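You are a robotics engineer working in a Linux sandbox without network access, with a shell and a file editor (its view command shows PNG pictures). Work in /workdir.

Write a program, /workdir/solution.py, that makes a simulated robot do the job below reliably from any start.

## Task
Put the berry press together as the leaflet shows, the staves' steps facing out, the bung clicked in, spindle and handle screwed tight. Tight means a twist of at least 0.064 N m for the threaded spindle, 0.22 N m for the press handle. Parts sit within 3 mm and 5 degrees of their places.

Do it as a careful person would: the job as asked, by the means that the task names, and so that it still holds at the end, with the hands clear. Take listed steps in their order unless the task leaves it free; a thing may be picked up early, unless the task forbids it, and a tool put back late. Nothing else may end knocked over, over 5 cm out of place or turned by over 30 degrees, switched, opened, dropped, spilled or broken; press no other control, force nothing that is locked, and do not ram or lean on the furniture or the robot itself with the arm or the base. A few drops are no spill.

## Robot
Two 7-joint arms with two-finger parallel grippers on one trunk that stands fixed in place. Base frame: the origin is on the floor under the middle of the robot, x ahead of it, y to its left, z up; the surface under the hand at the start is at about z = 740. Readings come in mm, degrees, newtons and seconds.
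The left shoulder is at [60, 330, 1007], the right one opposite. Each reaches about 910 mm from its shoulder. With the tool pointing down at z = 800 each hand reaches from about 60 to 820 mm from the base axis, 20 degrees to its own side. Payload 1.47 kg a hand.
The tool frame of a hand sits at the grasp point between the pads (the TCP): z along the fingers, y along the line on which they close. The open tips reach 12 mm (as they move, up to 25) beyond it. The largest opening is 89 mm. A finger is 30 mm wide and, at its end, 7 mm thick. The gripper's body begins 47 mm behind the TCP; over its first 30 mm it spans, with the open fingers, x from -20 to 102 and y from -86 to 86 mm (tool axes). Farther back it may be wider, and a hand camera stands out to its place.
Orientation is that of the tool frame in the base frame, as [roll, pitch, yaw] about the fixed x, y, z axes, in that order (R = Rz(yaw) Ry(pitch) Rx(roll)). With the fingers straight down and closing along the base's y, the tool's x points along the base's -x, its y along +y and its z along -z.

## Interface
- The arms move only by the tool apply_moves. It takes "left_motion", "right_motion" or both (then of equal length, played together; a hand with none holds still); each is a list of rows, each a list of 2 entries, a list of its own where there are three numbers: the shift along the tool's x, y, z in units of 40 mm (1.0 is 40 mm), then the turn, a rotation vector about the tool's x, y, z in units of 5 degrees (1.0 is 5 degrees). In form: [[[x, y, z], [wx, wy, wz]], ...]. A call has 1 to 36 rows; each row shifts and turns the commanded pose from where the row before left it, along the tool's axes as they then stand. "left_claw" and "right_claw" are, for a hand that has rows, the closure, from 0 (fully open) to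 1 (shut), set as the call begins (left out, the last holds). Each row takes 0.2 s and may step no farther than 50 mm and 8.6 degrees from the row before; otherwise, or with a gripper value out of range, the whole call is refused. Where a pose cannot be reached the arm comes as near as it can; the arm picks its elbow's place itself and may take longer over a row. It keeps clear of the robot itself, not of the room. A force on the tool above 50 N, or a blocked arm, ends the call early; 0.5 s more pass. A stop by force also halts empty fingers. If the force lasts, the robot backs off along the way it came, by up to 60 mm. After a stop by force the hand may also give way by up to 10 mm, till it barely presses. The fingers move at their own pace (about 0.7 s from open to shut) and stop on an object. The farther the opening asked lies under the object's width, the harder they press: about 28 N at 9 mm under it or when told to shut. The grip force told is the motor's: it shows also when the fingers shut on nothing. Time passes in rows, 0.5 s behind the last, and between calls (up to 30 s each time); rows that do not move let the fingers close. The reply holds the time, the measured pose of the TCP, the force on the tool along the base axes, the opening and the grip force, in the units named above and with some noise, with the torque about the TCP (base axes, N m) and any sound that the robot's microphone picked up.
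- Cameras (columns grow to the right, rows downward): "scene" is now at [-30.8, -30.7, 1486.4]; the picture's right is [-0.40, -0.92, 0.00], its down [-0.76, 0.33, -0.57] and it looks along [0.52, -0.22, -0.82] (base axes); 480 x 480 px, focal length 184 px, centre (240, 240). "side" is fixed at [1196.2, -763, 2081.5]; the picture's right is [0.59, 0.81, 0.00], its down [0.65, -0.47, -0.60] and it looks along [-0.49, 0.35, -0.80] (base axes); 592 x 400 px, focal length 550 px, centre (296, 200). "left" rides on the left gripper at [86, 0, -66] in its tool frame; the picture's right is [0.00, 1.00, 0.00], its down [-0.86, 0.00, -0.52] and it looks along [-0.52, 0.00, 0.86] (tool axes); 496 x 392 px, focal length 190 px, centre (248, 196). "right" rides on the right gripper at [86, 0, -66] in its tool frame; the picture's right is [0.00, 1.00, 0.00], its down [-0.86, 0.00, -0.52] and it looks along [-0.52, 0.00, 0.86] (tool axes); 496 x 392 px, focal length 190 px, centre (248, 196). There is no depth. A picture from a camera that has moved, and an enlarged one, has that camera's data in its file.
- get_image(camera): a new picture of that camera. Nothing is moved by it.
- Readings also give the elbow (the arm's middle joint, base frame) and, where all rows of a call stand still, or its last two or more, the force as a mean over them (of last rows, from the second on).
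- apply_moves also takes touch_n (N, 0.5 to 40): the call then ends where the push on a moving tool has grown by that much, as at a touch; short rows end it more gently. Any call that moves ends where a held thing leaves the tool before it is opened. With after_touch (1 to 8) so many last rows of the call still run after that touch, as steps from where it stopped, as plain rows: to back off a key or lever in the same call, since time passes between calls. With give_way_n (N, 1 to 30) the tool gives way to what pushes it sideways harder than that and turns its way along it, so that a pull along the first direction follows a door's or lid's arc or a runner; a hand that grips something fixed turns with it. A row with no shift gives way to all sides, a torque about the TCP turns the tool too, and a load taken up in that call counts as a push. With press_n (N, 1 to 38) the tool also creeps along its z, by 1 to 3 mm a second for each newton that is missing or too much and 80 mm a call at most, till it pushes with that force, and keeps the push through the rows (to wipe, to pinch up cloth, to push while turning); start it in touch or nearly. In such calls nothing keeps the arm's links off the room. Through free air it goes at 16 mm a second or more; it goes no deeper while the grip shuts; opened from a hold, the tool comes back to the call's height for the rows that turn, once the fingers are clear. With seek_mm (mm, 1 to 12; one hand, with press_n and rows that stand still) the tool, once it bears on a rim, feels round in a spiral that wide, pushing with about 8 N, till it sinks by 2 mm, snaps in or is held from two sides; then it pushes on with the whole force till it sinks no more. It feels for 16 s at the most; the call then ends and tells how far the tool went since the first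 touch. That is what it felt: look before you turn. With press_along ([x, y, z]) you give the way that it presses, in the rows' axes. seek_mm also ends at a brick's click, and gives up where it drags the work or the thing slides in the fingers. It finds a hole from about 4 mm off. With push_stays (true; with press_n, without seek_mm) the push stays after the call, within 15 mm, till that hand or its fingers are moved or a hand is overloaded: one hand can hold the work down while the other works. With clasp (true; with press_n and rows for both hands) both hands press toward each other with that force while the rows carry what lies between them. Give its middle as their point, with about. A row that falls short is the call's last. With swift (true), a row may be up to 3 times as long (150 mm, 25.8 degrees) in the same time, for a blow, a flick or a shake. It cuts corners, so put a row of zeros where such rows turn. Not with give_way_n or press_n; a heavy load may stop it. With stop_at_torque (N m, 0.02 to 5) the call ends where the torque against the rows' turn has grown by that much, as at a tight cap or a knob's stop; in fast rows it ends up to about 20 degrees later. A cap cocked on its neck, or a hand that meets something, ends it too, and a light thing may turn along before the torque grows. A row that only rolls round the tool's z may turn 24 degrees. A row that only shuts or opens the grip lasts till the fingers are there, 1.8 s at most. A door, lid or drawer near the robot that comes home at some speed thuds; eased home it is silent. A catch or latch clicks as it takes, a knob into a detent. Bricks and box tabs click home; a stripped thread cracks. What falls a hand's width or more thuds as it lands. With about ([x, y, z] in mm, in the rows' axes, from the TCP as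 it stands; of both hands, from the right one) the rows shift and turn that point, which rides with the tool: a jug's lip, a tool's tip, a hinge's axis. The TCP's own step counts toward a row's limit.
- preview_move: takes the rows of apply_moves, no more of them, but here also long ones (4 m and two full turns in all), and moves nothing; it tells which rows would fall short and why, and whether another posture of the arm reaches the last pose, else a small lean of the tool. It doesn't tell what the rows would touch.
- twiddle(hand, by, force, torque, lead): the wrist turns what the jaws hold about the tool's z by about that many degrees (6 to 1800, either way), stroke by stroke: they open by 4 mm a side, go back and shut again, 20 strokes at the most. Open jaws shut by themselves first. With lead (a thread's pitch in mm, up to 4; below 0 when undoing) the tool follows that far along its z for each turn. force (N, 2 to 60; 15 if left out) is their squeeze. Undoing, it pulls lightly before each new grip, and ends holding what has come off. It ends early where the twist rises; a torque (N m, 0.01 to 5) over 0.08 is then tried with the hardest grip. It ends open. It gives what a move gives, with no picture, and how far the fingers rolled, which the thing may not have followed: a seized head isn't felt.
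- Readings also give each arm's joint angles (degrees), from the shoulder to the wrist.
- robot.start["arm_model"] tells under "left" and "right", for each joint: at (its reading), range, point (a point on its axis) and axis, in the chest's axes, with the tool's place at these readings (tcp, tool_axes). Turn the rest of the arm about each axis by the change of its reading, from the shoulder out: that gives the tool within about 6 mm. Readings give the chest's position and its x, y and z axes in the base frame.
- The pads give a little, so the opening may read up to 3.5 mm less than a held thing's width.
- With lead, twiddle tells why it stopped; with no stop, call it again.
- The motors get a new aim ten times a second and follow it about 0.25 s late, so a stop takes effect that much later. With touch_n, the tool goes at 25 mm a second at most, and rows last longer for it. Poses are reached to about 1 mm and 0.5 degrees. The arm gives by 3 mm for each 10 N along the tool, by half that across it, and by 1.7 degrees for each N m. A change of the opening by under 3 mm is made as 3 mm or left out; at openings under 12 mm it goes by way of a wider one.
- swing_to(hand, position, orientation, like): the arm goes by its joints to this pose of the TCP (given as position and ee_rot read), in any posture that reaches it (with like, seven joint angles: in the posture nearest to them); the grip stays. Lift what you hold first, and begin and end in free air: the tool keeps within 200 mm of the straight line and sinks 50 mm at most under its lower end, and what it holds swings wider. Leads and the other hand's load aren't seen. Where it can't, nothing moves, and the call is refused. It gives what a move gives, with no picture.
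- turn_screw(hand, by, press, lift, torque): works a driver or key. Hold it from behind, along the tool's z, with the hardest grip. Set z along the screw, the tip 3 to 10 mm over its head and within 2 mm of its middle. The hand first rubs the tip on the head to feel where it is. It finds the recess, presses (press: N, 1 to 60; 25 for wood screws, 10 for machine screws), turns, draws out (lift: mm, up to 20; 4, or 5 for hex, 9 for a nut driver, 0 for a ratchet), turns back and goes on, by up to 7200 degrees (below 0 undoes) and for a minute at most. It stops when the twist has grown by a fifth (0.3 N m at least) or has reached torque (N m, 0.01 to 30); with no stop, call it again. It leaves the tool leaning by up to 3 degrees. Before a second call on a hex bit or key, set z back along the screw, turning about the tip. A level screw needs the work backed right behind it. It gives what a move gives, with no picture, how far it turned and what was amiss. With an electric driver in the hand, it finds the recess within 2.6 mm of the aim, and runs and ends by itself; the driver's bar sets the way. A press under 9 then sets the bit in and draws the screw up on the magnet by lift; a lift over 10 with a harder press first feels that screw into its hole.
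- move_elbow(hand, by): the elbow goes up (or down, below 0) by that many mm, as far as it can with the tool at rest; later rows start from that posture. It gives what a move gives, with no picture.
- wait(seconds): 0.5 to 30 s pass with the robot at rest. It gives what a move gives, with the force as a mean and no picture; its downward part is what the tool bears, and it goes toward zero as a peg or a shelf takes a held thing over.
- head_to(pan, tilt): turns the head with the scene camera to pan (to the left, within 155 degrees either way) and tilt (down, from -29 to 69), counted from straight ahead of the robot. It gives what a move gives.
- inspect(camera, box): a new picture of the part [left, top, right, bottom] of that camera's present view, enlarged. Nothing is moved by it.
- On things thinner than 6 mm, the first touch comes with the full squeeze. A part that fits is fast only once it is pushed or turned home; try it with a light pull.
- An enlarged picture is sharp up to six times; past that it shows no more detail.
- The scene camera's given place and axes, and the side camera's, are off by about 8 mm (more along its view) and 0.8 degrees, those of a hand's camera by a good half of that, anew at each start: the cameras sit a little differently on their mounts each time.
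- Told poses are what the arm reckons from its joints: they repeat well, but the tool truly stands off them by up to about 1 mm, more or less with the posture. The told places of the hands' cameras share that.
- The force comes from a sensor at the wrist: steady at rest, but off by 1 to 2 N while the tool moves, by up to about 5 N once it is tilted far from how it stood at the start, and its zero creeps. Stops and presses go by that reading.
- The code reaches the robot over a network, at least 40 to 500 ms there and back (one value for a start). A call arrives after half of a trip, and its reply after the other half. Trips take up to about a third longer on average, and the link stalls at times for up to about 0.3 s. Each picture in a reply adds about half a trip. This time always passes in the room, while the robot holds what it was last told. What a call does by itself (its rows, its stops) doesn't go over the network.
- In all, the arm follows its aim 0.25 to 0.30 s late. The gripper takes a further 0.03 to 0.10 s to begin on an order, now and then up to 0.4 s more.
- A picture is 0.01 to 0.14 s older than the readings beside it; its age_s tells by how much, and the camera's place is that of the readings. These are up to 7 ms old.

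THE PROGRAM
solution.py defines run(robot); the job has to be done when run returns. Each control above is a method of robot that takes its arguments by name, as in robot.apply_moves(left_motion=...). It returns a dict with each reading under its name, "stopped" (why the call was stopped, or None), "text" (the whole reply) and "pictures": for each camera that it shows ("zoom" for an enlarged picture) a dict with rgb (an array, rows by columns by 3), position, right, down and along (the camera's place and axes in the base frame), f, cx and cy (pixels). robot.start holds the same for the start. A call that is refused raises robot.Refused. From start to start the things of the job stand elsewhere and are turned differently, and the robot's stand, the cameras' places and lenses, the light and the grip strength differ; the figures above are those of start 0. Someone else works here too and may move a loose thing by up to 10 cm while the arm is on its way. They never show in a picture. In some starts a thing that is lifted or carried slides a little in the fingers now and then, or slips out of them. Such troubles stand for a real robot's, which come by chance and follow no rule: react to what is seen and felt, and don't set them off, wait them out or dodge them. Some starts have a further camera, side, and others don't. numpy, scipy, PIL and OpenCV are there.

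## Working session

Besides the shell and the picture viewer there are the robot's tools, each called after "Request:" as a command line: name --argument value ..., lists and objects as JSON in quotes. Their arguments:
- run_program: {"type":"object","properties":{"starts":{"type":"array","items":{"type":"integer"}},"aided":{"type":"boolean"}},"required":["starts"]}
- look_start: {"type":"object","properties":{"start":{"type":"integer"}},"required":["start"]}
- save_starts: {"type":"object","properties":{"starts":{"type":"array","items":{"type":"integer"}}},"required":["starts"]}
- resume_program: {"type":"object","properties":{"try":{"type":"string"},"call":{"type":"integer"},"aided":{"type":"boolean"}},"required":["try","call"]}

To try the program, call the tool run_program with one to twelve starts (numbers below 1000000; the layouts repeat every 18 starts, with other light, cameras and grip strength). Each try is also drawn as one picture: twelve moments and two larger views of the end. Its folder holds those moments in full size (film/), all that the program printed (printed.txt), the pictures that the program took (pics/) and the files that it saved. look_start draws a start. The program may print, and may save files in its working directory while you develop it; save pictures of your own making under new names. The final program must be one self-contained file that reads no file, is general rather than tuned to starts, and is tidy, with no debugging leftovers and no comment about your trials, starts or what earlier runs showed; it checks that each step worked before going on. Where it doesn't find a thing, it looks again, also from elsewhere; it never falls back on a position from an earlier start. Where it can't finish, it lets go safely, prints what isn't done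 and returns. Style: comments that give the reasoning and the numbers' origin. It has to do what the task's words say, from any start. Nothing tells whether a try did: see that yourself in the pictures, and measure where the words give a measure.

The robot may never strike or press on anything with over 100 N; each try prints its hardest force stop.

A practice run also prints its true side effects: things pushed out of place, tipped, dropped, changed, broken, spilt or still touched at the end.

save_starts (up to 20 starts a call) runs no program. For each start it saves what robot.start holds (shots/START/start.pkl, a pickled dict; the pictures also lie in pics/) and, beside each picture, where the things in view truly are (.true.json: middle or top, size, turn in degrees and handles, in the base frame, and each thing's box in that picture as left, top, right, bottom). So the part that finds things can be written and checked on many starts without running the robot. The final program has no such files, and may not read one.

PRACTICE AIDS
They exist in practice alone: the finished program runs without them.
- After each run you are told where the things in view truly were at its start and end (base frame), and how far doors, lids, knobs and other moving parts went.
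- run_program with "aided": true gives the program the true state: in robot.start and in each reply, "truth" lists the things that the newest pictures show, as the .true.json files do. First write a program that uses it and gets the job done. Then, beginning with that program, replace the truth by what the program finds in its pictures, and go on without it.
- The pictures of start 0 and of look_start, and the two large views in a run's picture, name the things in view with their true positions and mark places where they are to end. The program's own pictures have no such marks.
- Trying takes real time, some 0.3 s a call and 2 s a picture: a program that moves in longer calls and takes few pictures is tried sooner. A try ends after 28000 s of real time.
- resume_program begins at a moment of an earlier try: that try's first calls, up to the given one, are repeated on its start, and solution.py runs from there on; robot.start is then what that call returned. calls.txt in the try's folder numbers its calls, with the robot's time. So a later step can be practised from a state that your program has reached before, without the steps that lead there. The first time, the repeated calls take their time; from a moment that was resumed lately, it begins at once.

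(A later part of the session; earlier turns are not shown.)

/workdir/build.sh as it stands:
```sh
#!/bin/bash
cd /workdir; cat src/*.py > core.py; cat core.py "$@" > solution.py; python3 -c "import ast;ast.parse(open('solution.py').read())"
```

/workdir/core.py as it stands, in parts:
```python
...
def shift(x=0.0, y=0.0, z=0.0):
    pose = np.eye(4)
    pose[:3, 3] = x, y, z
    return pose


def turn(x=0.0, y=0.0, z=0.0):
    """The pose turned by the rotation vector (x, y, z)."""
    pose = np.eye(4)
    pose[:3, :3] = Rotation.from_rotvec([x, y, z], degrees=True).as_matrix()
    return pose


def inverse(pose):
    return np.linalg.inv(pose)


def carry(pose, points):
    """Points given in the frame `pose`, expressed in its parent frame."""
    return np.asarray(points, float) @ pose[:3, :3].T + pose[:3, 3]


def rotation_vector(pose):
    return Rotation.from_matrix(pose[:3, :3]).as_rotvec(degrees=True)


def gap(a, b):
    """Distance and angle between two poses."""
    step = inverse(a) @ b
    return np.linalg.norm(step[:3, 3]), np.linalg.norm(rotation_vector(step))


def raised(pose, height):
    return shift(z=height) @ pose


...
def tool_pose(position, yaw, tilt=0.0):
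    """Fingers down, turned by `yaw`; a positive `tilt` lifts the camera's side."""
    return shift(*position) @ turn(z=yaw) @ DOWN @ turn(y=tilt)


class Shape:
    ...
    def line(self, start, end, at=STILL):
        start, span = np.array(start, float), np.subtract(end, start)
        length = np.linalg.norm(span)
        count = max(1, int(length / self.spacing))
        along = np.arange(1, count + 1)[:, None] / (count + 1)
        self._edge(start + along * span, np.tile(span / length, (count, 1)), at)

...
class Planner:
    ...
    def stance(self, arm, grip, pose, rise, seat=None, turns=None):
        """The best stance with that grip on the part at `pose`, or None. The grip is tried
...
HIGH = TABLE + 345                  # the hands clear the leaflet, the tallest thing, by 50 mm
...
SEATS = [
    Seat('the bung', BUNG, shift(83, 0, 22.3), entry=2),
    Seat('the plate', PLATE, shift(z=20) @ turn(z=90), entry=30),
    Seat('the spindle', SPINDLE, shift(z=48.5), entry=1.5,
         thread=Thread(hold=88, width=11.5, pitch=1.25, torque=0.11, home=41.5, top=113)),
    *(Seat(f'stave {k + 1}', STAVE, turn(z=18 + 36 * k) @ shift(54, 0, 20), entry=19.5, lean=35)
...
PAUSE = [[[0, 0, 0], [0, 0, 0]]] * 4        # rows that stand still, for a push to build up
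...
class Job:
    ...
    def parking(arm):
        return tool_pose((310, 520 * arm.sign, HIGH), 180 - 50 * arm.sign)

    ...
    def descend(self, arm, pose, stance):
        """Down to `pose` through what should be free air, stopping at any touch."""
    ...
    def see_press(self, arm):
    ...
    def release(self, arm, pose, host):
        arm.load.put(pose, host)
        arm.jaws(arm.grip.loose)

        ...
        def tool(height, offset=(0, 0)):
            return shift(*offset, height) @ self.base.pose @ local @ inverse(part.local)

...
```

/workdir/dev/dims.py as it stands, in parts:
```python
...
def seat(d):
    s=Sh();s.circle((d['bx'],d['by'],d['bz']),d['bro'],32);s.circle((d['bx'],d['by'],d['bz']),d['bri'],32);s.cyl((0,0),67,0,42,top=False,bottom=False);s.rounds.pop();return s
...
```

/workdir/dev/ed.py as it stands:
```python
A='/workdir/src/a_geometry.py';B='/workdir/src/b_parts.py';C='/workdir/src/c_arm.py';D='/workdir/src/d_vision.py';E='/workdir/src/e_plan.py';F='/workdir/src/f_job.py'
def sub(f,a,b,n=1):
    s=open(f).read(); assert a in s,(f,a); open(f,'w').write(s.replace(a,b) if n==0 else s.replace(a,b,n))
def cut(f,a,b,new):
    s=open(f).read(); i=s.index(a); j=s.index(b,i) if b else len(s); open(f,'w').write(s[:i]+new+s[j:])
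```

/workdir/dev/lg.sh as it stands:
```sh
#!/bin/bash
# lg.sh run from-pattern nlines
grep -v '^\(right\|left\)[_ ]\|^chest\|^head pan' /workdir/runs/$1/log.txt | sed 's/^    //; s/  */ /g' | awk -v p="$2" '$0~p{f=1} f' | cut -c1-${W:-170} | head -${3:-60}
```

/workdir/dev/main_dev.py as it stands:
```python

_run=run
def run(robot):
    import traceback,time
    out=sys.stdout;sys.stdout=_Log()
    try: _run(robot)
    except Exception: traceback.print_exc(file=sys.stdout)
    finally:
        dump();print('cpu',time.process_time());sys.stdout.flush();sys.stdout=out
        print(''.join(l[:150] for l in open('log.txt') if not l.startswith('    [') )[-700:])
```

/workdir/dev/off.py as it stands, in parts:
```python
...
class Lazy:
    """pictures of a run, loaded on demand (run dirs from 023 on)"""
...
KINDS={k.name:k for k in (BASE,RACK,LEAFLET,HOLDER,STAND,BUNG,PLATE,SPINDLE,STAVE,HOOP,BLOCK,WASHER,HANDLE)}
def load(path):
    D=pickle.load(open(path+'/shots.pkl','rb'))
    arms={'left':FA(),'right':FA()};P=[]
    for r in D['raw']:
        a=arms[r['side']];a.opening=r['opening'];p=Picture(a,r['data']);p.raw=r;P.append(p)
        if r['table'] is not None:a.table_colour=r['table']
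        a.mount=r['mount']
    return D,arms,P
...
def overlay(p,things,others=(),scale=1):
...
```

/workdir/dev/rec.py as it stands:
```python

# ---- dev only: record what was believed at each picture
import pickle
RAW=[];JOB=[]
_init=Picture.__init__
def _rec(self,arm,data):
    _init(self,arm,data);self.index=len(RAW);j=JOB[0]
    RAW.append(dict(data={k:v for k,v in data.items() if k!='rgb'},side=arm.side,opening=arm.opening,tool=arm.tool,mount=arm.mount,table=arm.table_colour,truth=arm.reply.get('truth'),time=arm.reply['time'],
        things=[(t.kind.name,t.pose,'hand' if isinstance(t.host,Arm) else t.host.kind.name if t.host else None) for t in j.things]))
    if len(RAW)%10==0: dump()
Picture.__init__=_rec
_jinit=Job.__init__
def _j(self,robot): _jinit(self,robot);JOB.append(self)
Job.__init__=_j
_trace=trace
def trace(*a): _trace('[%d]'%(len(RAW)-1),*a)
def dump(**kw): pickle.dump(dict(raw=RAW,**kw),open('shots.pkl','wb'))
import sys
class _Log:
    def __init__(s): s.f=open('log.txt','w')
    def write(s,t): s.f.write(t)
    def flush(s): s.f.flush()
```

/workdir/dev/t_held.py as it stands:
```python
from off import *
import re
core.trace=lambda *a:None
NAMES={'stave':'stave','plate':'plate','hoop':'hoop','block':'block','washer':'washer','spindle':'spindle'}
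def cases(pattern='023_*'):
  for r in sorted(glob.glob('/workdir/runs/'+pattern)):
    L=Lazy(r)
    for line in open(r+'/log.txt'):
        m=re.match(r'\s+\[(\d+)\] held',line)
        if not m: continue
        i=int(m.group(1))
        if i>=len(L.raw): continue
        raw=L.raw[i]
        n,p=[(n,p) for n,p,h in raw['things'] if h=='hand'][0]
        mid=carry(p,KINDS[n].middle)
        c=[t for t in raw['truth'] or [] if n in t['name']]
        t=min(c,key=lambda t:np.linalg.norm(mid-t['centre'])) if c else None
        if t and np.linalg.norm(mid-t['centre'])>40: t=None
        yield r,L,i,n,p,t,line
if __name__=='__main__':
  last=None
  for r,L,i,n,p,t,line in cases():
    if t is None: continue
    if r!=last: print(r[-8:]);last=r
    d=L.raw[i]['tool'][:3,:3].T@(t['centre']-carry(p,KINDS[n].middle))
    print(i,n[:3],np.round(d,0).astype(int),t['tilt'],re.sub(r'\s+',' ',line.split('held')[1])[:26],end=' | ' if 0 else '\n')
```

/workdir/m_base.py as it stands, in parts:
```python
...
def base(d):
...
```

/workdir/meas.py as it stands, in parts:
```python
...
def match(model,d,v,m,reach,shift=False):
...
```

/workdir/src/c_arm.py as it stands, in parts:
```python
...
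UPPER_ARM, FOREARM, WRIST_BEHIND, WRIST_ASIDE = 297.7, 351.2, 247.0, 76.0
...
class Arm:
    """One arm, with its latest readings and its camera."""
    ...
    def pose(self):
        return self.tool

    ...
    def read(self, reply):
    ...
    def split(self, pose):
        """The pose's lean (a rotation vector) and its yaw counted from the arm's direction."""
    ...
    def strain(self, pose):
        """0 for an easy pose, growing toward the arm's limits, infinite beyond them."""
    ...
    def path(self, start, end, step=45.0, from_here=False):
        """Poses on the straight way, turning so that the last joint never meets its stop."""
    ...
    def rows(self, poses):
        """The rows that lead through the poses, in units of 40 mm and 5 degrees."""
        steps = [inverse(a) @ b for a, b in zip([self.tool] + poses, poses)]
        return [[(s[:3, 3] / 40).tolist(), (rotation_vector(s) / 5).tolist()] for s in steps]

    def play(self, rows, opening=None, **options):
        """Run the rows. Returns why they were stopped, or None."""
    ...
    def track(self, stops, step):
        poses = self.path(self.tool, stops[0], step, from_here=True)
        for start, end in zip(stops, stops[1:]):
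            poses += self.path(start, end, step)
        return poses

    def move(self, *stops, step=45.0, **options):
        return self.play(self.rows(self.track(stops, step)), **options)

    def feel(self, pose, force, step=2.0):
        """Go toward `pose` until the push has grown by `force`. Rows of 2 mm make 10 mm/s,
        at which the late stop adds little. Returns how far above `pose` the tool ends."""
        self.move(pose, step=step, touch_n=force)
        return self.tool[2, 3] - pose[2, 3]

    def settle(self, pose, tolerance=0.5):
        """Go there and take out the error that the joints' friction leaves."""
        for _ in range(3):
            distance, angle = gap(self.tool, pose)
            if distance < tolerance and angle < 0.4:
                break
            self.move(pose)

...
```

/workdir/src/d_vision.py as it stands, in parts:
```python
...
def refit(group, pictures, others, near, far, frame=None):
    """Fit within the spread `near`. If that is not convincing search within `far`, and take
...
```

```bash
cd /workdir/dev && cat > t_held2.py <<'E'
from t_held import *
last=None;E=[]
for r,L,i,n,p,t,line in cases(sys.argv[1]):
    raw=L.raw[i];tool=raw['tool']
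    if r!=last: print(r[-8:]);last=r
    things=L.things(i);part=[th for th,(a,b,h) in zip(things,raw['things']) if h=='hand'][0]
    y=tool[:3,1];x=np.cross(y,(0,0,-1));x/=np.linalg.norm(x)
    fr=np.eye(4);fr[:3,:3]=np.c_[x,y,np.cross(x,y)];fr[:3,3]=(tool@shift(z=17))[:3,3]
    fr=fr@shift(z=3)
    s=refit([part],[L[i]],things,(0,1,8,1,2,1),(0,1,25,1,25,1),fr@shift(z=0))
    d=inverse(fr)@part.pose@inverse(p)@fr
    tr=np.round(fr[:3,:3].T@(t['centre']-carry(p,KINDS[n].middle))).astype(int) if t else None
    print(i,n[:3],tr,'%.2f'%s,'z %.1f'%d[2,3],'rot %.1f'%rotation_vector(d)[1])
E
python3 t_held2.py '023_start11[39]' | paste - - - | cut -c1-150;python3 t_held2.py '023_start12[12]' | paste - - - | cut -c1-150
```

```text
start113	24 bun None 0.60 z 3.8 rot -3.3	26 bun None 0.66 z -0.8 rot -1.7
31 pla [-1  0  1] 0.61 z -1.2 rot 0.1	36 spi [0 0 0] 0.77 z 0.3 rot 1.4	40 sta [ 0  0 -1] 0.80 z -2.3 rot 0.1
45 sta [-1  1  0] 0.81 z -1.0 rot 0.5	50 sta [0 0 0] 0.79 z -1.1 rot 0.4	55 sta [-1  1  0] 0.79 z -1.6 rot -0.0
60 sta [ 1 -1 -1] 0.79 z -1.0 rot 0.7	65 sta [1 0 0] 0.79 z 0.1 rot 0.8	70 sta [0 0 6] 0.76 z 1.6 rot 1.4
85 sta [-3  0  6] 0.77 z -0.1 rot -1.3	100 sta [-4  0  9] 0.75 z 0.8 rot -2.2	115 sta [-1  0  9] 0.72 z 0.3 rot -0.4
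130 sta [-3  0  9] 0.78 z 5.3 rot -1.5	145 sta [-7  1 11] 0.72 z -1.9 rot -6.7	150 sta [0 1 2] 0.80 z 2.2 rot -0.0
155 sta [1 1 0] 0.75 z -6.6 rot 2.0	160 sta [ 1  1 -1] 0.72 z -1.1 rot 0.2	191 hoo [-2  1  0] 0.85 z -4.2 rot -1.4
197 blo [0 0 4] 0.68 z 3.4 rot -0.8	201 blo [0 0 0] 0.78 z -2.2 rot 0.5	203 blo [0 0 0] 0.85 z -1.4 rot 0.0
207 was [-2  0 -1] 0.81 z -3.1 rot 1.9	211 han None 0.81 z -1.1 rot 1.0	start119
19 bun None 0.63 z -1.3 rot 2.6	38 bun None 0.68 z -0.9 rot 1.6	41 bun None 0.70 z 1.8 rot -2.8
43 bun None 0.58 z -2.1 rot -2.5	48 pla [-1  0  0] 0.76 z -0.4 rot -0.4	53 spi [-1  0 -1] 0.79 z -1.0 rot 1.1
57 sta [-2  1  0] 0.76 z -0.8 rot -0.1	62 sta [-1  0  1] 0.78 z -0.6 rot 0.0	67 sta [0 0 0] 0.75 z -0.9 rot 0.1
72 sta [0 0 4] 0.77 z 4.6 rot 0.7	87 sta [-3  0  4] 0.77 z 1.9 rot -0.7	92 sta [0 0 2] 0.79 z 1.2 rot -0.2
97 sta [-1  0  7] 0.77 z 6.3 rot -0.0	102 sta [0 1 2] 0.76 z 1.8 rot 0.3	107 sta [-1  0  4] 0.77 z -2.0 rot 2.6
109 sta [-1  0 -1] 0.76 z -0.4 rot 0.4	114 sta [-1  0  0] 0.79 z -5.2 rot 1.3	116 sta [-1  1 -1] 0.72 z -6.7 rot 2.5
121 sta [ 0  0 -1] 0.77 z -6.4 rot 2.2	123 sta [ 0  0 -1] 0.69 z -0.7 rot 0.5	128 hoo [-1  1  0] 0.81 z -0.8 rot 0.2
133 blo [-1  0  0] 0.75 z -1.4 rot -0.4	137 blo [-1  0 -1] 0.65 z -0.7 rot -2.0	139 blo [-2  0  0] 0.78 z -1.2 rot 0.1
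143 was [-1  0  0] 0.77 z -1.3 rot 1.3	160 han None 0.76 z -0.2 rot -0.7	162 han None 0.78 z -0.9 rot 1.3
start121	19 bun None 0.67 z -0.2 rot 1.6	76 bun None 0.50 z -3.9 rot 3.6
77 bun None 0.51 z 3.9 rot 2.3	79 bun None 0.54 z -4.1 rot -0.8	81 bun None 0.68 z 2.5 rot -3.4
98 bun None 0.70 z 0.6 rot -1.7	115 bun None 0.70 z -0.8 rot -1.6	start122
32 bun None 0.53 z -4.5 rot 5.7	34 bun None 0.70 z 2.5 rot -2.0	36 bun None 0.62 z -0.7 rot -1.2
41 pla [0 0 4] 0.78 z 2.3 rot 0.4	56 pla [0 1 7] 0.64 z 2.6 rot 3.4	72 pla [0 0 2] 0.79 z 0.4 rot 0.1
77 spi [ 0 -1 -1] 0.81 z -2.2 rot 1.4		
```

```bash
cd /workdir/dev && cat > t_v.py <<'E'
from off import *
L=Lazy('/workdir/runs/023_start113');ims=[]
for i in (65,70,155,26):
    raw=L.raw[i];things=L.things(i);part=[th for th,(a,b,h) in zip(things,raw['things']) if h=='hand'][0]
    ims.append(overlay(L[i],[part],things))
    print(ims[-1].shape)
im=np.vstack([np.hstack(ims[:2]),np.hstack(ims[2:])])
cv2.imwrite('/tmp/v.png',im[...,::-1])
E
python3 t_v.py
```

```text
(392, 496, 3)
(392, 496, 3)
(392, 496, 3)
(392, 496, 3)
```

View /tmp/v.png

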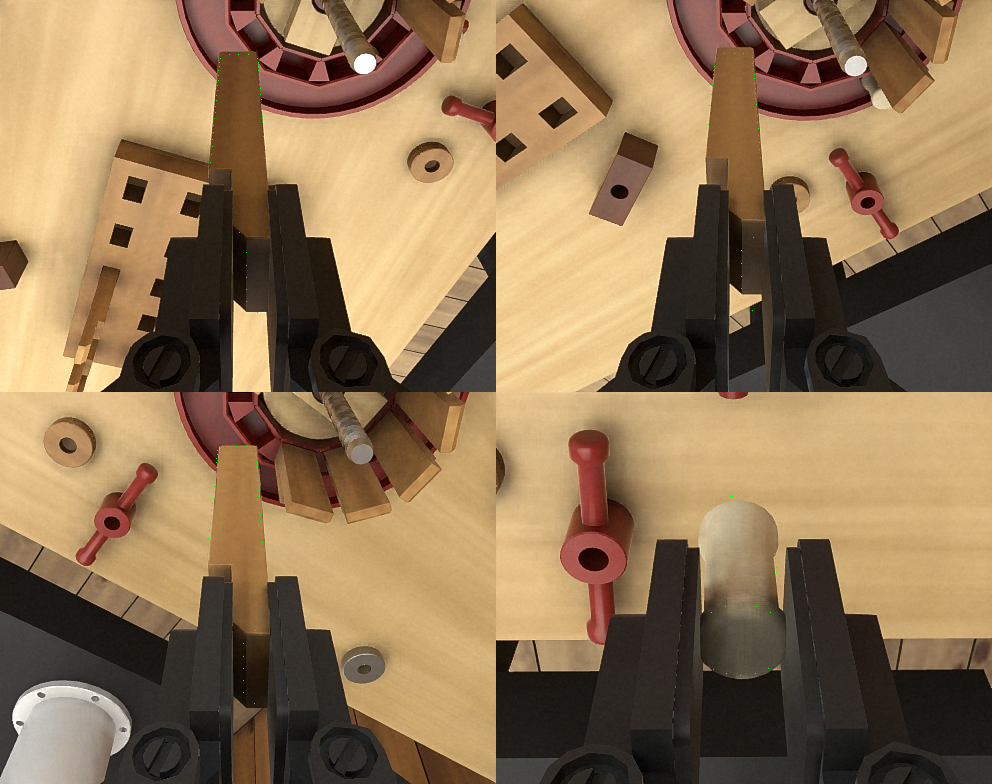

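```bash
cd /workdir/dev && python3 - <<'E'
from ed import *
sub(A,"count = max(1, int(length / self.spacing))","count = max(5, int(length / self.spacing))      # so that short edges have a say too")
E
cd .. && ./build.sh && cd dev && python3 t_held2.py '023_start11[359]' | grep "sta\|start" | paste - - - | cut -c1-150
```

```text
start113	40 sta [ 0  0 -1] 0.83 z -2.2 rot -0.0	45 sta [-1  1  0] 0.82 z -0.8 rot 0.4
50 sta [0 0 0] 0.82 z -1.0 rot 0.4	55 sta [-1  1  0] 0.81 z -1.5 rot -0.0	60 sta [ 1 -1 -1] 0.78 z -0.2 rot 0.4
65 sta [1 0 0] 0.80 z 0.5 rot 0.6	70 sta [0 0 6] 0.78 z 5.2 rot 0.6	85 sta [-3  0  6] 0.74 z 0.6 rot -1.5
100 sta [-4  0  9] 0.72 z 1.9 rot -2.5	115 sta [-1  0  9] 0.70 z -5.5 rot 1.1	130 sta [-3  0  9] 0.82 z 7.6 rot -1.9
145 sta [-7  1 11] 0.64 z -7.9 rot -4.7	150 sta [0 1 2] 0.81 z 2.4 rot -0.0	155 sta [1 1 0] 0.82 z -1.1 rot 0.5
160 sta [ 1  1 -1] 0.76 z -1.1 rot 0.2	start115	42 sta [ 0  0 -1] 0.80 z -1.5 rot 0.8
47 sta [0 0 0] 0.82 z -1.0 rot 0.3	52 sta [-1 -1 -1] 0.84 z -2.2 rot 0.4	54 sta [ 0  0 -1] 0.78 z -1.1 rot 0.9
59 sta [ 0 -1  0] 0.85 z -1.2 rot 0.4	61 sta [1 0 0] 0.79 z 0.2 rot 1.0	66 sta [ 0  0 -1] 0.83 z -2.3 rot 0.4
68 sta [-1  0  1] 0.76 z -1.0 rot 0.4	86 sta [-2  0  0] 0.76 z -1.1 rot 0.1	88 sta [0 0 0] 0.72 z -0.8 rot 0.6
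106 sta [-2  0  1] 0.78 z 0.8 rot -0.6	108 sta [0 1 1] 0.80 z -0.9 rot 0.0	113 sta [ 0  0 -1] 0.84 z -2.1 rot 0.7
115 sta [-1  1  0] 0.80 z -0.9 rot -0.2	120 sta [-1  0  0] 0.83 z -1.3 rot 0.1	122 sta [-1  1  0] 0.80 z -1.8 rot 0.7
127 sta [0 0 1] 0.84 z -1.4 rot 0.5	129 sta [0 1 0] 0.78 z -0.5 rot 0.6	start119
57 sta [-2  1  0] 0.78 z -0.9 rot -0.0	62 sta [-1  0  1] 0.80 z -0.6 rot 0.1	67 sta [0 0 0] 0.78 z -0.8 rot 0.0
72 sta [0 0 4] 0.79 z 4.7 rot 0.6	87 sta [-3  0  4] 0.77 z 1.8 rot -0.7	92 sta [0 0 2] 0.81 z 1.3 rot -0.2
97 sta [-1  0  7] 0.78 z 6.2 rot -0.1	102 sta [0 1 2] 0.76 z 1.9 rot 0.3	107 sta [-1  0  4] 0.79 z 4.8 rot 0.9
109 sta [-1  0 -1] 0.78 z -0.5 rot 0.4	114 sta [-1  0  0] 0.77 z -1.5 rot 0.3	116 sta [-1  1 -1] 0.77 z -0.4 rot 0.7
121 sta [ 0  0 -1] 0.77 z 0.0 rot 0.6	123 sta [ 0  0 -1] 0.73 z -0.8 rot 0.5	
```

```bash
cd /workdir && python3 -c "
import cv2
im=cv2.imread('shots/0/pics/000_side.png') if __import__('os').path.exists('shots/0/pics/000_side.png') else cv2.imread('start0/pics/000_side.png')
cv2.imwrite('/tmp/v.png',cv2.resize(im,None,fx=1.7,fy=1.7,interpolation=cv2.INTER_CUBIC))"; grep -h "out of reach" runs/023*/log.txt | sed 's/.*row [0-9]*: //; s/;.*//' | sort | uniq -c; grep -c "\] short" runs/023*/log.txt | tr '\n' ' '
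```

```text
      2 the arm would meet the robot's body
runs/023_start109/log.txt:0 runs/023_start110/log.txt:1 runs/023_start111/log.txt:0 runs/023_start112/log.txt:0 runs/023_start113/log.txt:12 runs/023_start114/log.txt:0 runs/023_start115/log.txt:0 runs/023_start118/log.txt:1 runs/023_start119/log.txt:1 runs/023_start120/log.txt:1 runs/023_start121/log.txt:23 runs/023_start122/log.txt:0 
```

View /tmp/v.png

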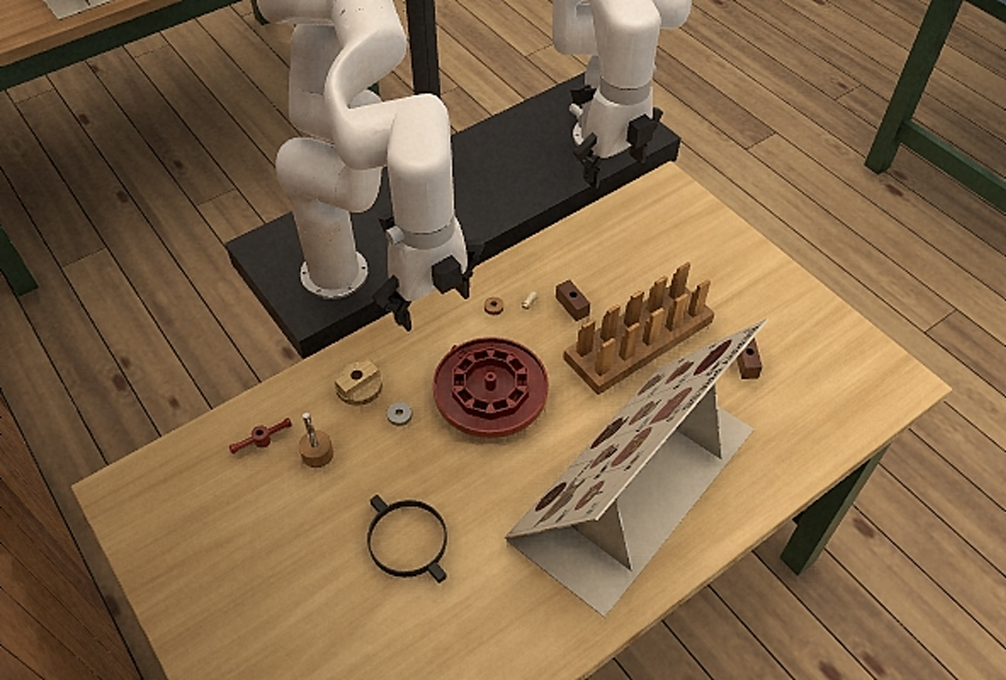

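```bash
cd /workdir && cat > dev/x_kin.py <<'E'

import pickle
def run(robot):
    job=Job(robot);out=[];rng=np.random.default_rng(int(robot.start['left_joint angles'][0]*10)%1000)
    for arm in job.left,job.right:
        arm.move(raised(arm.tool,HIGH-arm.tool[2,3]))
    for arm in job.left,job.right:
        p=job.parking(arm)
        print(arm.side,arm.reply[arm.side+'_joint angles'])
        t=arm.reply['time']
        try:
            arm.read(robot.swing_to(hand=arm.side,position=p[:3,3].tolist(),orientation=Rotation.from_matrix(p[:3,:3]).as_euler('xyz',degrees=True).tolist(),like=[-37,-20,0,100,0,80,-87]))
            print('swing',arm.reply[arm.side+'_joint angles'],gap(arm.tool,p),arm.reply['time']-t,arm.reply['stopped'])
        except robot.Refused as e: print('refused',e)
    for arm in job.left,job.right:
        n=0
        while n<260:
            lean=rng.choice([0,15,35,35,55,55])*rng.choice([-1,1])
            pose=tool_pose((rng.uniform(250,800),arm.sign*rng.uniform(-250,650),rng.uniform(760,850)),rng.uniform(0,360),lean)
            if arm.strain(pose)+arm.strain(raised(pose,135))==np.inf: continue
            n+=1
            hover=raised(pose,135)
            poses=arm.track([raised(hover,max(0,HIGH-100-hover[2,3])),hover,pose],45)
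            k=np.unique(np.linspace(0,len(poses)-1,min(36,len(poses))).round().astype(int))
            try: text=robot.preview_move(**{arm.side+'_motion':arm.rows([poses[i] for i in k])})['text']
            except robot.Refused as e: text='refused '+str(e)
            out.append((arm.side,pose,len(k),text))
    pickle.dump(out,open('kin.pkl','wb'))
    print(out[0][3][:400])
E
./build.sh dev/x_kin.py
```

```text
(no output)
```

Request:
run_program --starts '[15,4]' --aided true

```text
start 15: the program ran to its end; ended at 143 s after 524 calls; force stops 0; side effects: none; picture: runs/024_start15/film.png
truly, at the start (base frame, mm): oak stave middle [619.0, 283.0, 798.0], turned 168.0 degrees; oak stave middle [609.0, 231.0, 798.0], turned 168.0 degrees; oak stave middle [598.0, 178.0, 798.0], turned 168.0 degrees; oak stave middle [587.0, 125.0, 798.0], turned 168.0 degrees; oak stave middle [576.0, 72.0, 798.0], turned 168.0 degrees; oak stave middle [668.0, 273.0, 798.0], turned 168.0 degrees; oak stave middle [658.0, 221.0, 798.0], turned 168.0 degrees; oak stave middle [647.0, 168.0, 798.0], turned 168.0 degrees; oak stave middle [636.0, 115.0, 798.0], turned 168.0 degrees; oak stave middle [625.0, 62.0, 798.0], turned 168.0 degrees; steel hoop middle [599.0, -339.0, 748.0], turned 112.0 degrees; pressing plate middle [391.0, -337.0, 757.0], turned -33.0 degrees; spacer block middle [655.0, 396.0, 757.0], turned -102.0 degrees; spacer block middle [469.0, 287.0, 757.0], turned -1.0 degrees; iron pressure washer middle [431.0, -512.0, 745.0], turned -164.0 degrees; threaded spindle middle [617.0, -508.0, 801.0], turned -117.0 degrees
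truly, at the end (base frame, mm): oak stave middle [619.0, 283.0, 798.0], turned 168.0 degrees; oak stave middle [609.0, 231.0, 798.0], turned 168.0 degrees; oak stave middle [598.0, 178.0, 798.0], turned 168.0 degrees; oak stave middle [587.0, 125.0, 798.0], turned 168.0 degrees; oak stave middle [576.0, 72.0, 798.0], turned 168.0 degrees; oak stave middle [668.0, 273.0, 798.0], turned 168.0 degrees; oak stave middle [658.0, 221.0, 798.0], turned 168.0 degrees; oak stave middle [647.0, 168.0, 798.0], turned 168.0 degrees; oak stave middle [636.0, 115.0, 798.0], turned 168.0 degrees; oak stave middle [625.0, 62.0, 798.0], turned 168.0 degrees; steel hoop middle [599.0, -339.0, 748.0], turned 112.0 degrees; pressing plate middle [391.0, -337.0, 757.0], turned -33.0 degrees; spacer block middle [655.0, 396.0, 757.0], turned -102.0 degrees; spacer block middle [469.0, 287.0, 757.0], turned -1.0 degrees; iron pressure washer middle [431.0, -512.0, 745.0], turned -164.0 degrees; threaded spindle middle [617.0, -508.0, 801.0], turned -117.0 degrees
left [-85.0, 26.4, 108.3, 101.6, -25.0, 87.3, -153.6]
swing [-21.4, -32.6, -11.3, 126.6, -6.2, 85.6, -80.4] (np.float64(0.30000000000002464), np.float64(0.1414213472624271)) 4.5 None
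right [9.0, 4.8, 22.3, 92.3, -1.8, 83.3, -148.5]
swing [-21.6, -32.4, -11.4, 126.4, -5.8, 85.7, -80.6] (np.float64(0.4582575694954971), np.float64(0.3462083936200406)) 5.699999999999999 None
every row is in reach

start 4: the program ran to its end; ended at 195 s after 524 calls; force stops 0; side effects: none; picture: runs/024_start4/film.png
truly, at the start (base frame, mm): oak stave middle [544.0, 269.0, 798.0], turned -166.0 degrees; oak stave middle [558.0, 217.0, 798.0], turned -166.0 degrees; oak stave middle [571.0, 164.0, 798.0], turned -166.0 degrees; oak stave middle [585.0, 112.0, 798.0], turned -166.0 degrees; oak stave middle [598.0, 60.0, 798.0], turned -166.0 degrees; oak stave middle [592.0, 281.0, 798.0], turned -166.0 degrees; oak stave middle [606.0, 229.0, 798.0], turned -166.0 degrees; oak stave middle [619.0, 177.0, 798.0], turned -166.0 degrees; oak stave middle [633.0, 125.0, 798.0], turned -166.0 degrees; oak stave middle [646.0, 72.0, 798.0], turned -166.0 degrees; steel hoop middle [560.0, -394.0, 748.0], turned -93.0 degrees; pressing plate middle [413.0, -328.0, 757.0], turned 118.0 degrees; spacer block middle [367.0, 59.0, 757.0], turned -175.0 degrees; spacer block middle [647.0, -110.0, 757.0], turned -76.0 degrees; iron pressure washer middle [338.0, -471.0, 745.0], turned -5.0 degrees; threaded spindle middle [430.0, -530.0, 801.0], turned -92.0 degrees
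truly, at the end (base frame, mm): oak stave middle [544.0, 269.0, 798.0], turned -166.0 degrees; oak stave middle [558.0, 217.0, 798.0], turned -166.0 degrees; oak stave middle [571.0, 164.0, 798.0], turned -166.0 degrees; oak stave middle [585.0, 112.0, 798.0], turned -166.0 degrees; oak stave middle [598.0, 60.0, 798.0], turned -166.0 degrees; oak stave middle [592.0, 281.0, 798.0], turned -166.0 degrees; oak stave middle [606.0, 229.0, 798.0], turned -166.0 degrees; oak stave middle [619.0, 177.0, 798.0], turned -166.0 degrees; oak stave middle [633.0, 125.0, 798.0], turned -166.0 degrees; oak stave middle [646.0, 72.0, 798.0], turned -166.0 degrees; steel hoop middle [560.0, -394.0, 748.0], turned -93.0 degrees; pressing plate middle [413.0, -328.0, 757.0], turned 118.0 degrees; spacer block middle [367.0, 59.0, 757.0], turned -175.0 degrees; spacer block middle [647.0, -110.0, 757.0], turned -76.0 degrees; iron pressure washer middle [338.0, -471.0, 745.0], turned -5.0 degrees; threaded spindle middle [430.0, -530.0, 801.0], turned -92.0 degrees
left [110.2, -42.5, -78.7, 90.2, -41.9, 97.4, -151.3]
swing [-21.5, -32.5, -11.5, 126.5, -5.8, 85.6, -80.9] (np.float64(0.5830951894844322), np.float64(0.37430548402298774)) 4.8 None
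right [83.1, -18.2, -48.4, 109.1, -13.6, 83.4, -142.1]
swing [-21.4, -32.5, -11.3, 126.5, -6.2, 85.7, -80.4] (np.float64(0.4898979485566132), np.float64(0.17325543476924726)) 6.8 None
every row is in reach
```

```bash
cd /workdir/dev && cat > t_kin.py <<'E'
from off import *
import re,collections
class R: start=pickle.load(open('/workdir/shots/0/start.pkl','rb'))
arms={s:Arm(R,s) for s in('left','right')}
def ik(arm,pose):
    a=pose[:3,2];behind=pose[:3,3]-WRIST_BEHIND*a-arm.shoulder;w=behind
    for _ in range(8):
        L=np.linalg.norm(w);u=w*(1,1,0)/np.linalg.norm(w[:2])
        e=np.arcsin(w[2]/L)-np.arccos(np.clip((FOREARM**2+L*L-UPPER_ARM**2)/(2*FOREARM*L),-1,1))-np.radians(12.75)
        f=u*np.cos(e)+np.array([0,0,np.sin(e)])
        s=f-a*(f@a);n=np.cross((0,0,1),u)
        s*=np.sign(s@np.cross(a,n))/np.linalg.norm(s)
        w=behind-WRIST_ASIDE*s
    j6=np.degrees(np.arctan2(f@s,f@a));j7=np.degrees(np.arctan2(s@pose[:3,1],s@pose[:3,0]))
    j5=np.degrees(np.arccos(np.clip(np.cross(s,a)@n,-1,1)))
    return L,j5,j6,j7,w
if __name__=='__main__':
  D=sum((pickle.load(open(f,'rb')) for f in glob.glob('/workdir/runs/024_*/kin.pkl')),[])
  C=collections.Counter();rows=[]
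  for side,pose,n,text in D:
    why=re.sub(r'[-\d.]+','#',text)[:150];lean=round(np.degrees(np.arccos(np.clip(-pose[2,2],-1,1))))
    C[why]+=1;rows.append((side,lean,pose,n,text,ik(arms[side],pose),ik(arms[side],raised(pose,135))))
  for k,v in C.most_common(14): print(v,k)
  for l in (0,15,35,55): print(l,np.mean([r[4].startswith('every') for r in rows if r[1]==l]),sum(r[1]==l for r in rows))
  print([r[4] for r in rows if not r[4].startswith('every')][:3])
E
python3 t_kin.py
```

```text
1030 every row is in reach
3 right hand would fall short: row # (row #: the arm is stretched; short by # mm and # degrees; another posture of the arm reaches the last pose)
2 left hand would fall short: row #, #, # (row #: the arm would meet the other arm; short by # mm and # degrees; no clear posture reaches the last pose 
2 left hand would fall short: row # (row #: the arm is stretched; short by # mm and # degrees; another posture of the arm reaches the last pose)
2 right hand would fall short: row #, # (row #: the arm would meet the other arm; short by # mm and # degrees; another posture of the arm reaches the la
1 left hand would fall short: row #, #, #, #, #, #, #, # (row #: the arm would meet the robot's body; short by # mm and # degrees; no clear posture reac
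0 0.9888268156424581 179
15 0.9942857142857143 175
35 0.9913544668587896 347
55 0.9882005899705014 339
['left hand would fall short: row 21, 22, 23 (row 21: the arm would meet the other arm; short by 10.0 mm and 0.0 degrees; no clear posture reaches the last pose from here; it does with the tool turned by [-12.0, -1.0, -9.0] degrees about the base axes)', 'left hand would fall short: row 23, 24, 25 (row 23: the arm would meet the other arm; short by 34.0 mm and 0.0 degrees; no clear posture reaches the last pose from here; it does with the tool turned by [-6.0, -6.0, -12.0] degrees about the base axes)', 'left hand would fall short: row 8 (row 8: the arm is stretched; short by 6.0 mm and 1.0 degrees; another posture of the arm reaches the last pose)']
```

```bash
cd /workdir && cat > dev/x_seek.py <<'E'

def last(arm): return [l for l in arm.reply['text'].split('\n') if not re.match(r'(left|right)[_ ]|chest|head pan|time',l)]
def insert(self, part, seat, local, stance):
    arm = self.right
    def tool(height, offset=(0, 0)):
        return shift(*offset, height) @ self.base.pose @ local @ inverse(part.local)
    top = stance.hover[2, 3] - stance.tool[2, 3]
    arm.move(tool(top));self.see_press(arm)
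    self.descend(arm, tool(seat.entry + 12), stance);self.see_press(arm)
    down = (-arm.tool[2, :3]).tolist()
    for offset in ((3,0),(-1.5,1.5),(0,-3),(0,0)):
        arm.move(raised(arm.tool,tool(seat.entry+5)[2,3]-arm.tool[2,3]),step=8)
        arm.settle(tool(seat.entry+5,offset),0.3)
        free=arm.force[2]
        left=arm.feel(tool(seat.entry-2.5,offset),2.5)+seat.entry-2.5
        t=arm.reply['time']
        arm.play(PAUSE[:2],press_n=8,seek_mm=4,press_along=down)
        trace('SEEK',offset,left,'->',arm.tool[:3,3]-tool(0)[:3,3],arm.force,arm.reply['time']-t,last(arm))
        self.see_press(arm)
    if seat.thread:
        axis = shift(*part.pose[:3, 3])
        poses = [axis @ turn(z=-8 * k) @ inverse(axis) @ arm.tool for k in range(1, 26)]
        arm.play(arm.rows(poses), press_n=5, press_along=down, stop_at_torque=0.15)
        here=arm.tool;trace('rolled',arm.tool[:3,3]-tool(0)[:3,3],arm.force)
        for k in range(7):
            arm.play(arm.rows([raised(arm.tool,1.2)]))
            trace('pull',arm.tool[:3,3]-here[:3,3],arm.force,free)
            if arm.force[2]<free-5: break
        arm.move(raised(arm.tool,-1.5))
    else:
        arm.feel(tool(-2),2.5)
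    return self.release(arm, self.base.pose @ raised(local, -seat.drop), self.base)
Job.insert=insert
del SEATS[4:]
E
./build.sh dev/rec.py dev/x_seek.py dev/main_dev.py
```

```text
(no output)
```

Request:
run_program --starts '[109,112]' --aided true

```text
start 109: the program ran to its end; ended at 588 s after 277 calls; force stops 0; side effects: none; picture: runs/025_start109/film.png
truly, at the start (base frame, mm): oak stave middle [391.0, 158.0, 798.0], turned 174.0 degrees; oak stave middle [384.0, 104.0, 798.0], turned 174.0 degrees; oak stave middle [378.0, 51.0, 798.0], turned 174.0 degrees; oak stave middle [372.0, -3.0, 798.0], turned 174.0 degrees; oak stave middle [366.0, -57.0, 798.0], turned 174.0 degrees; oak stave middle [440.0, 152.0, 798.0], turned 174.0 degrees; oak stave middle [434.0, 99.0, 798.0], turned 174.0 degrees; oak stave middle [428.0, 45.0, 798.0], turned 174.0 degrees; oak stave middle [422.0, -9.0, 798.0], turned 174.0 degrees; oak stave middle [416.0, -62.0, 798.0], turned 174.0 degrees; steel hoop middle [467.0, -511.0, 748.0], turned 6.0 degrees; pressing plate middle [293.0, -537.0, 757.0], turned 146.0 degrees; spacer block middle [633.0, 118.0, 757.0], turned 19.0 degrees; spacer block middle [268.0, 7.0, 757.0], turned -117.0 degrees; iron pressure washer middle [467.0, -638.0, 745.0], turned 105.0 degrees; threaded spindle middle [379.0, -649.0, 801.0], turned -87.0 degrees
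truly, at the end (base frame, mm): oak stave middle [391.0, 158.0, 798.0], turned 174.0 degrees; oak stave middle [384.0, 104.0, 798.0], turned 174.0 degrees; oak stave middle [378.0, 51.0, 798.0], turned 174.0 degrees; oak stave middle [372.0, -3.0, 798.0], turned 174.0 degrees; oak stave middle [366.0, -57.0, 798.0], turned 174.0 degrees; oak stave middle [440.0, 152.0, 798.0], turned 174.0 degrees; oak stave middle [434.0, 99.0, 798.0], turned 174.0 degrees; oak stave middle [428.0, 45.0, 798.0], turned 174.0 degrees; oak stave middle [422.0, -9.0, 798.0], turned 174.0 degrees; oak stave middle [416.0, -62.0, 798.0], turned 174.0 degrees; steel hoop middle [467.0, -511.0, 748.0], turned 6.0 degrees; pressing plate middle [293.0, -537.0, 757.0], turned 146.0 degrees; spacer block middle [633.0, 118.0, 757.0], turned 19.0 degrees; spacer block middle [268.0, 7.0, 757.0], turned -117.0 degrees; iron pressure washer middle [467.0, -638.0, 745.0], turned 105.0 degrees; threaded spindle middle [379.0, -649.0, 801.0], turned -87.0 degrees
 click in.
Setback in fitting the bung: the fingers did not get the bung.
Setback in fitting the bung: the bung lies otherwise than it seemed.
Setback in fitting the bung: the bung lies otherwise than it seemed.
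Setback in fitting the bung: the fingers did not get the bung.
Setback in fitting the bung: the bung is not where it was.
Setback in fitting the bung: the bung is not where it was.
Setback in fitting the bung: the bung lies otherwise than it seemed.
Setback in fitting the bung: the fingers did not get the bung.
Setback in fitting the bung: the bung is not where it was.
Giving up: fitting the bung did not succeed. Not done: the bung, the plate, the spindle, stave 1.
cpu 157.234773622

start 112: the program ran to its end; ended at 514 s after 225 calls; force stops 0; side effects: none; picture: runs/025_start112/film.png
truly, at the start (base frame, mm): oak stave middle [544.0, 269.0, 798.0], turned -166.0 degrees; oak stave middle [558.0, 217.0, 798.0], turned -166.0 degrees; oak stave middle [571.0, 164.0, 798.0], turned -166.0 degrees; oak stave middle [585.0, 112.0, 798.0], turned -166.0 degrees; oak stave middle [598.0, 60.0, 798.0], turned -166.0 degrees; oak stave middle [592.0, 281.0, 798.0], turned -166.0 degrees; oak stave middle [606.0, 229.0, 798.0], turned -166.0 degrees; oak stave middle [619.0, 177.0, 798.0], turned -166.0 degrees; oak stave middle [633.0, 125.0, 798.0], turned -166.0 degrees; oak stave middle [646.0, 72.0, 798.0], turned -166.0 degrees; steel hoop middle [560.0, -394.0, 748.0], turned -93.0 degrees; pressing plate middle [413.0, -328.0, 757.0], turned 118.0 degrees; spacer block middle [367.0, 59.0, 757.0], turned -175.0 degrees; spacer block middle [647.0, -110.0, 757.0], turned -76.0 degrees; iron pressure washer middle [338.0, -471.0, 745.0], turned -5.0 degrees; threaded spindle middle [430.0, -530.0, 801.0], turned -92.0 degrees
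truly, at the end (base frame, mm): oak stave middle [544.0, 269.0, 798.0], turned -166.0 degrees; oak stave middle [558.0, 217.0, 798.0], turned -166.0 degrees; oak stave middle [571.0, 164.0, 798.0], turned -166.0 degrees; oak stave middle [585.0, 112.0, 798.0], turned -166.0 degrees; oak stave middle [598.0, 60.0, 798.0], turned -166.0 degrees; oak stave middle [592.0, 281.0, 798.0], turned -166.0 degrees; oak stave middle [606.0, 229.0, 798.0], turned -166.0 degrees; oak stave middle [619.0, 177.0, 798.0], turned -166.0 degrees; oak stave middle [633.0, 125.0, 798.0], turned -166.0 degrees; oak stave middle [646.0, 72.0, 798.0], turned -166.0 degrees; steel hoop middle [560.0, -394.0, 748.0], turned -93.0 degrees; pressing plate middle [413.0, -328.0, 757.0], turned 118.0 degrees; spacer block middle [367.0, 59.0, 757.0], turned -175.0 degrees; spacer block middle [647.0, -110.0, 757.0], turned -76.0 degrees; iron pressure washer middle [338.0, -471.0, 745.0], turned -5.0 degrees; threaded spindle middle [430.0, -530.0, 801.0], turned -92.0 degrees
Setback in fitting the bung: the bung does not sit as it should.
Setback in fitting the bung: the fingers did not get the bung.
Setback in fitting the bung: the fingers did not get the bung.
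Setback in fitting the bung: there is no way to get the bung to its seat.
Setback in fitting the bung: there is no way to get the bung to its seat.
Setback in fitting the bung: there is no way to get the bung to its seat.
Setback in fitting the bung: there is no way to get the bung to its seat.
Giving up: fitting the bung did not succeed. Not done: the bung, the plate, the spindle, stave 1.
cpu 254.743491892
```

```bash
cd /workdir && for r in 109 112; do W=420 dev/lg.sh 025_start$r "deliver seat" 26 | grep -v "find \|lookalike"; done
```

```text
[27] deliver seat 0.5 [-0. 0. 0.] 180.53
[28] held 0.69 [-0.46 -0.2 -0.97] [-0.66 -2.89 -1.44]
[29] press 0.87 [ 455.75 -249.85 740. ] -0.08
[30] press 0.86 [ 455.48 -250.08 740. ] -0.1
[30] SEEK [3 0] 2.2 -> [ 0.74 1.94 -3. ] [-0.7 0.2 1.3] 17.2 ['the right tool went since the first touch: [-3.8, 1.6, -5.3]', 'stopped in row 2 (right hand): it sank and bears again, or is held from two sides; the commanded pose is now the measured one']
[31] press 0.87 [ 455.42 -249.99 740. ] -0.1
[31] SEEK [-1.5 1.5] -0.1 -> [ 0. -3.44 -6.1 ] [ 2.6 10. 5.8] 17.2 ['the right tool went since the first touch: [0.1, -5.2, -5.5]']
[32] press 0.88 [ 455.51 -250.08 740. ] -0.09
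[32] SEEK [ 0 -3] -0.6 -> [-5.28 -4.03 -6.5 ] [-0.3 0.3 0. ] 11.0 ['the right tool went since the first touch: [-5.7, -1.2, -3.4]', 'stopped in row 2 (right hand): it sank and bears again, or is held from two sides; the commanded pose is now the measured one']
[33] press 0.85 [ 455.56 -249.92 740. ] -0.04
[33] SEEK [0 0] 5.9 -> [-1.94 2.88 -4.3 ] [0. 0.2 0.2] 6.5 ['the right tool went since the first touch: [-2.1, 2.9, -10.3]', 'stopped in row 2 (right hand): it sank and bears again, or is held from two sides; the commanded pose is now the measured one']
[34] press 0.87 [ 455.67 -249.95 740. ] -0.05
[35] seated bung 0.34 2.9 2.24 [-0.19 -0.49 0. ]
[36] seated bung 0.56 5.66 0.87 [-0.52 -0.32 0. ]
[36] top -4.5 [-0.1 0.1 -0.3]
[36] click 10 [ 373.2 -249.5 805.9] [-4.5 0.4 11.8] []
[36] click 18 [ 373.1 -249.5 805.8] [-7.6 -0.9 18.8] []
[36] click 25 [ 373.1 -249.4 805.8] [-10.5 -1.9 24.4] []
[36] click 30 [ 373.1 -249.4 805.8] [-13.4 -2.2 30.1] []
[36] click 34 [ 373.1 -249.4 805.8] [-14.7 -2.6 32.7] []
[36] click 38 [ 373. -249.4 805.8] [-17.4 -3.3 38.3] []
Setback in fitting the bung: the bung did not click in.
[48] pick bung [ 371.41 -249.5 780.22] right grip 0 cost 0.44 0.5 direct yaw [-1.23 -0.22 -0. ] 166.94
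[49] sight 0.44 [ 4.83 -0.07 0. ] 0.0
[25] deliver seat 0.51 [-0. 0. 0.] 183.57
[26] held 0.7 [-0.94 0.23 0.65] [-0.67 -2.08 0.63]
[27] press 0.88 [ 506.25 -149.4 740. ] 0.02
[28] press 0.87 [ 506.27 -149.78 740. ] 0.01
[28] SEEK [3 0] 2.43 -> [ 2.09 -0.66 -4.37] [-0.3 -1.6 8.5] 17.3 ['the right tool went since the first touch: [-1.8, -1.6, -6.8]']
[29] press 0.87 [ 506.4 -149.69 740. ] -0.03
[29] SEEK [-1.5 1.5] -0.77 -> [ 3.45 1.6 -5.97] [1. 2.3 1.3] 17.2 ['the right tool went since the first touch: [3.6, -0.8, -4.9]']
[30] press 0.86 [ 506.23 -150.11 740. ] -0.01
[30] SEEK [ 0 -3] -0.47 -> [ 7.02 -3.95 -6.37] [-2.5 1.5 4.5] 17.3 ['the right tool went since the first touch: [6.2, -1.6, -3.0]']
[31] press 0.88 [ 506.21 -149.79 740. ] -0.01
[31] SEEK [0 0] -0.77 -> [ 2.24 0.73 -6.37] [-3. -0.2 6.9] 17.4 ['the right tool went since the first touch: [1.5, 0.3, 0.1]']
[32] press 0.87 [ 506.33 -149.68 740. ] -0.04
[33] seated bung 0.34 -3.09 3.99 [0.38 1.46 0. ]
[34] seated bung 0.66 10.28 10.4 [1.7 0.04 0. ]
[35] seated bung 0.64 -9.95 10.19 [ 0.16 -0.8 -0. ]
Setback in fitting the bung: the bung does not sit as it should.
[47] pick bung [ 420.4 -150.13 781.15] right grip 0 cost 0.45 0.51 direct yaw [0.62 1.23 0. ] 156.56
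[48] sight 0.51 [4.82 0.1 0. ] 0.0
[48] gripped 0.0 [ 0.4 -0.6 -0.6] [0.7 0.18]
Setback in fitting the bung: the fingers did not get the bung.
[60] pick bung [ 423.39 -150.29 779.19] right grip 0 cost 0.69 0.51 direct yaw [-0.36 -0.7 -0. ] 182.53
[61] sight 0.42 [2.03 0.79 0. ] 0.0
[61] gripped 0.0 [ 0.3 -0.5 -0.5] [0.27 0.41]
Setback in fitting the bung: the fingers did not get the bung.
```

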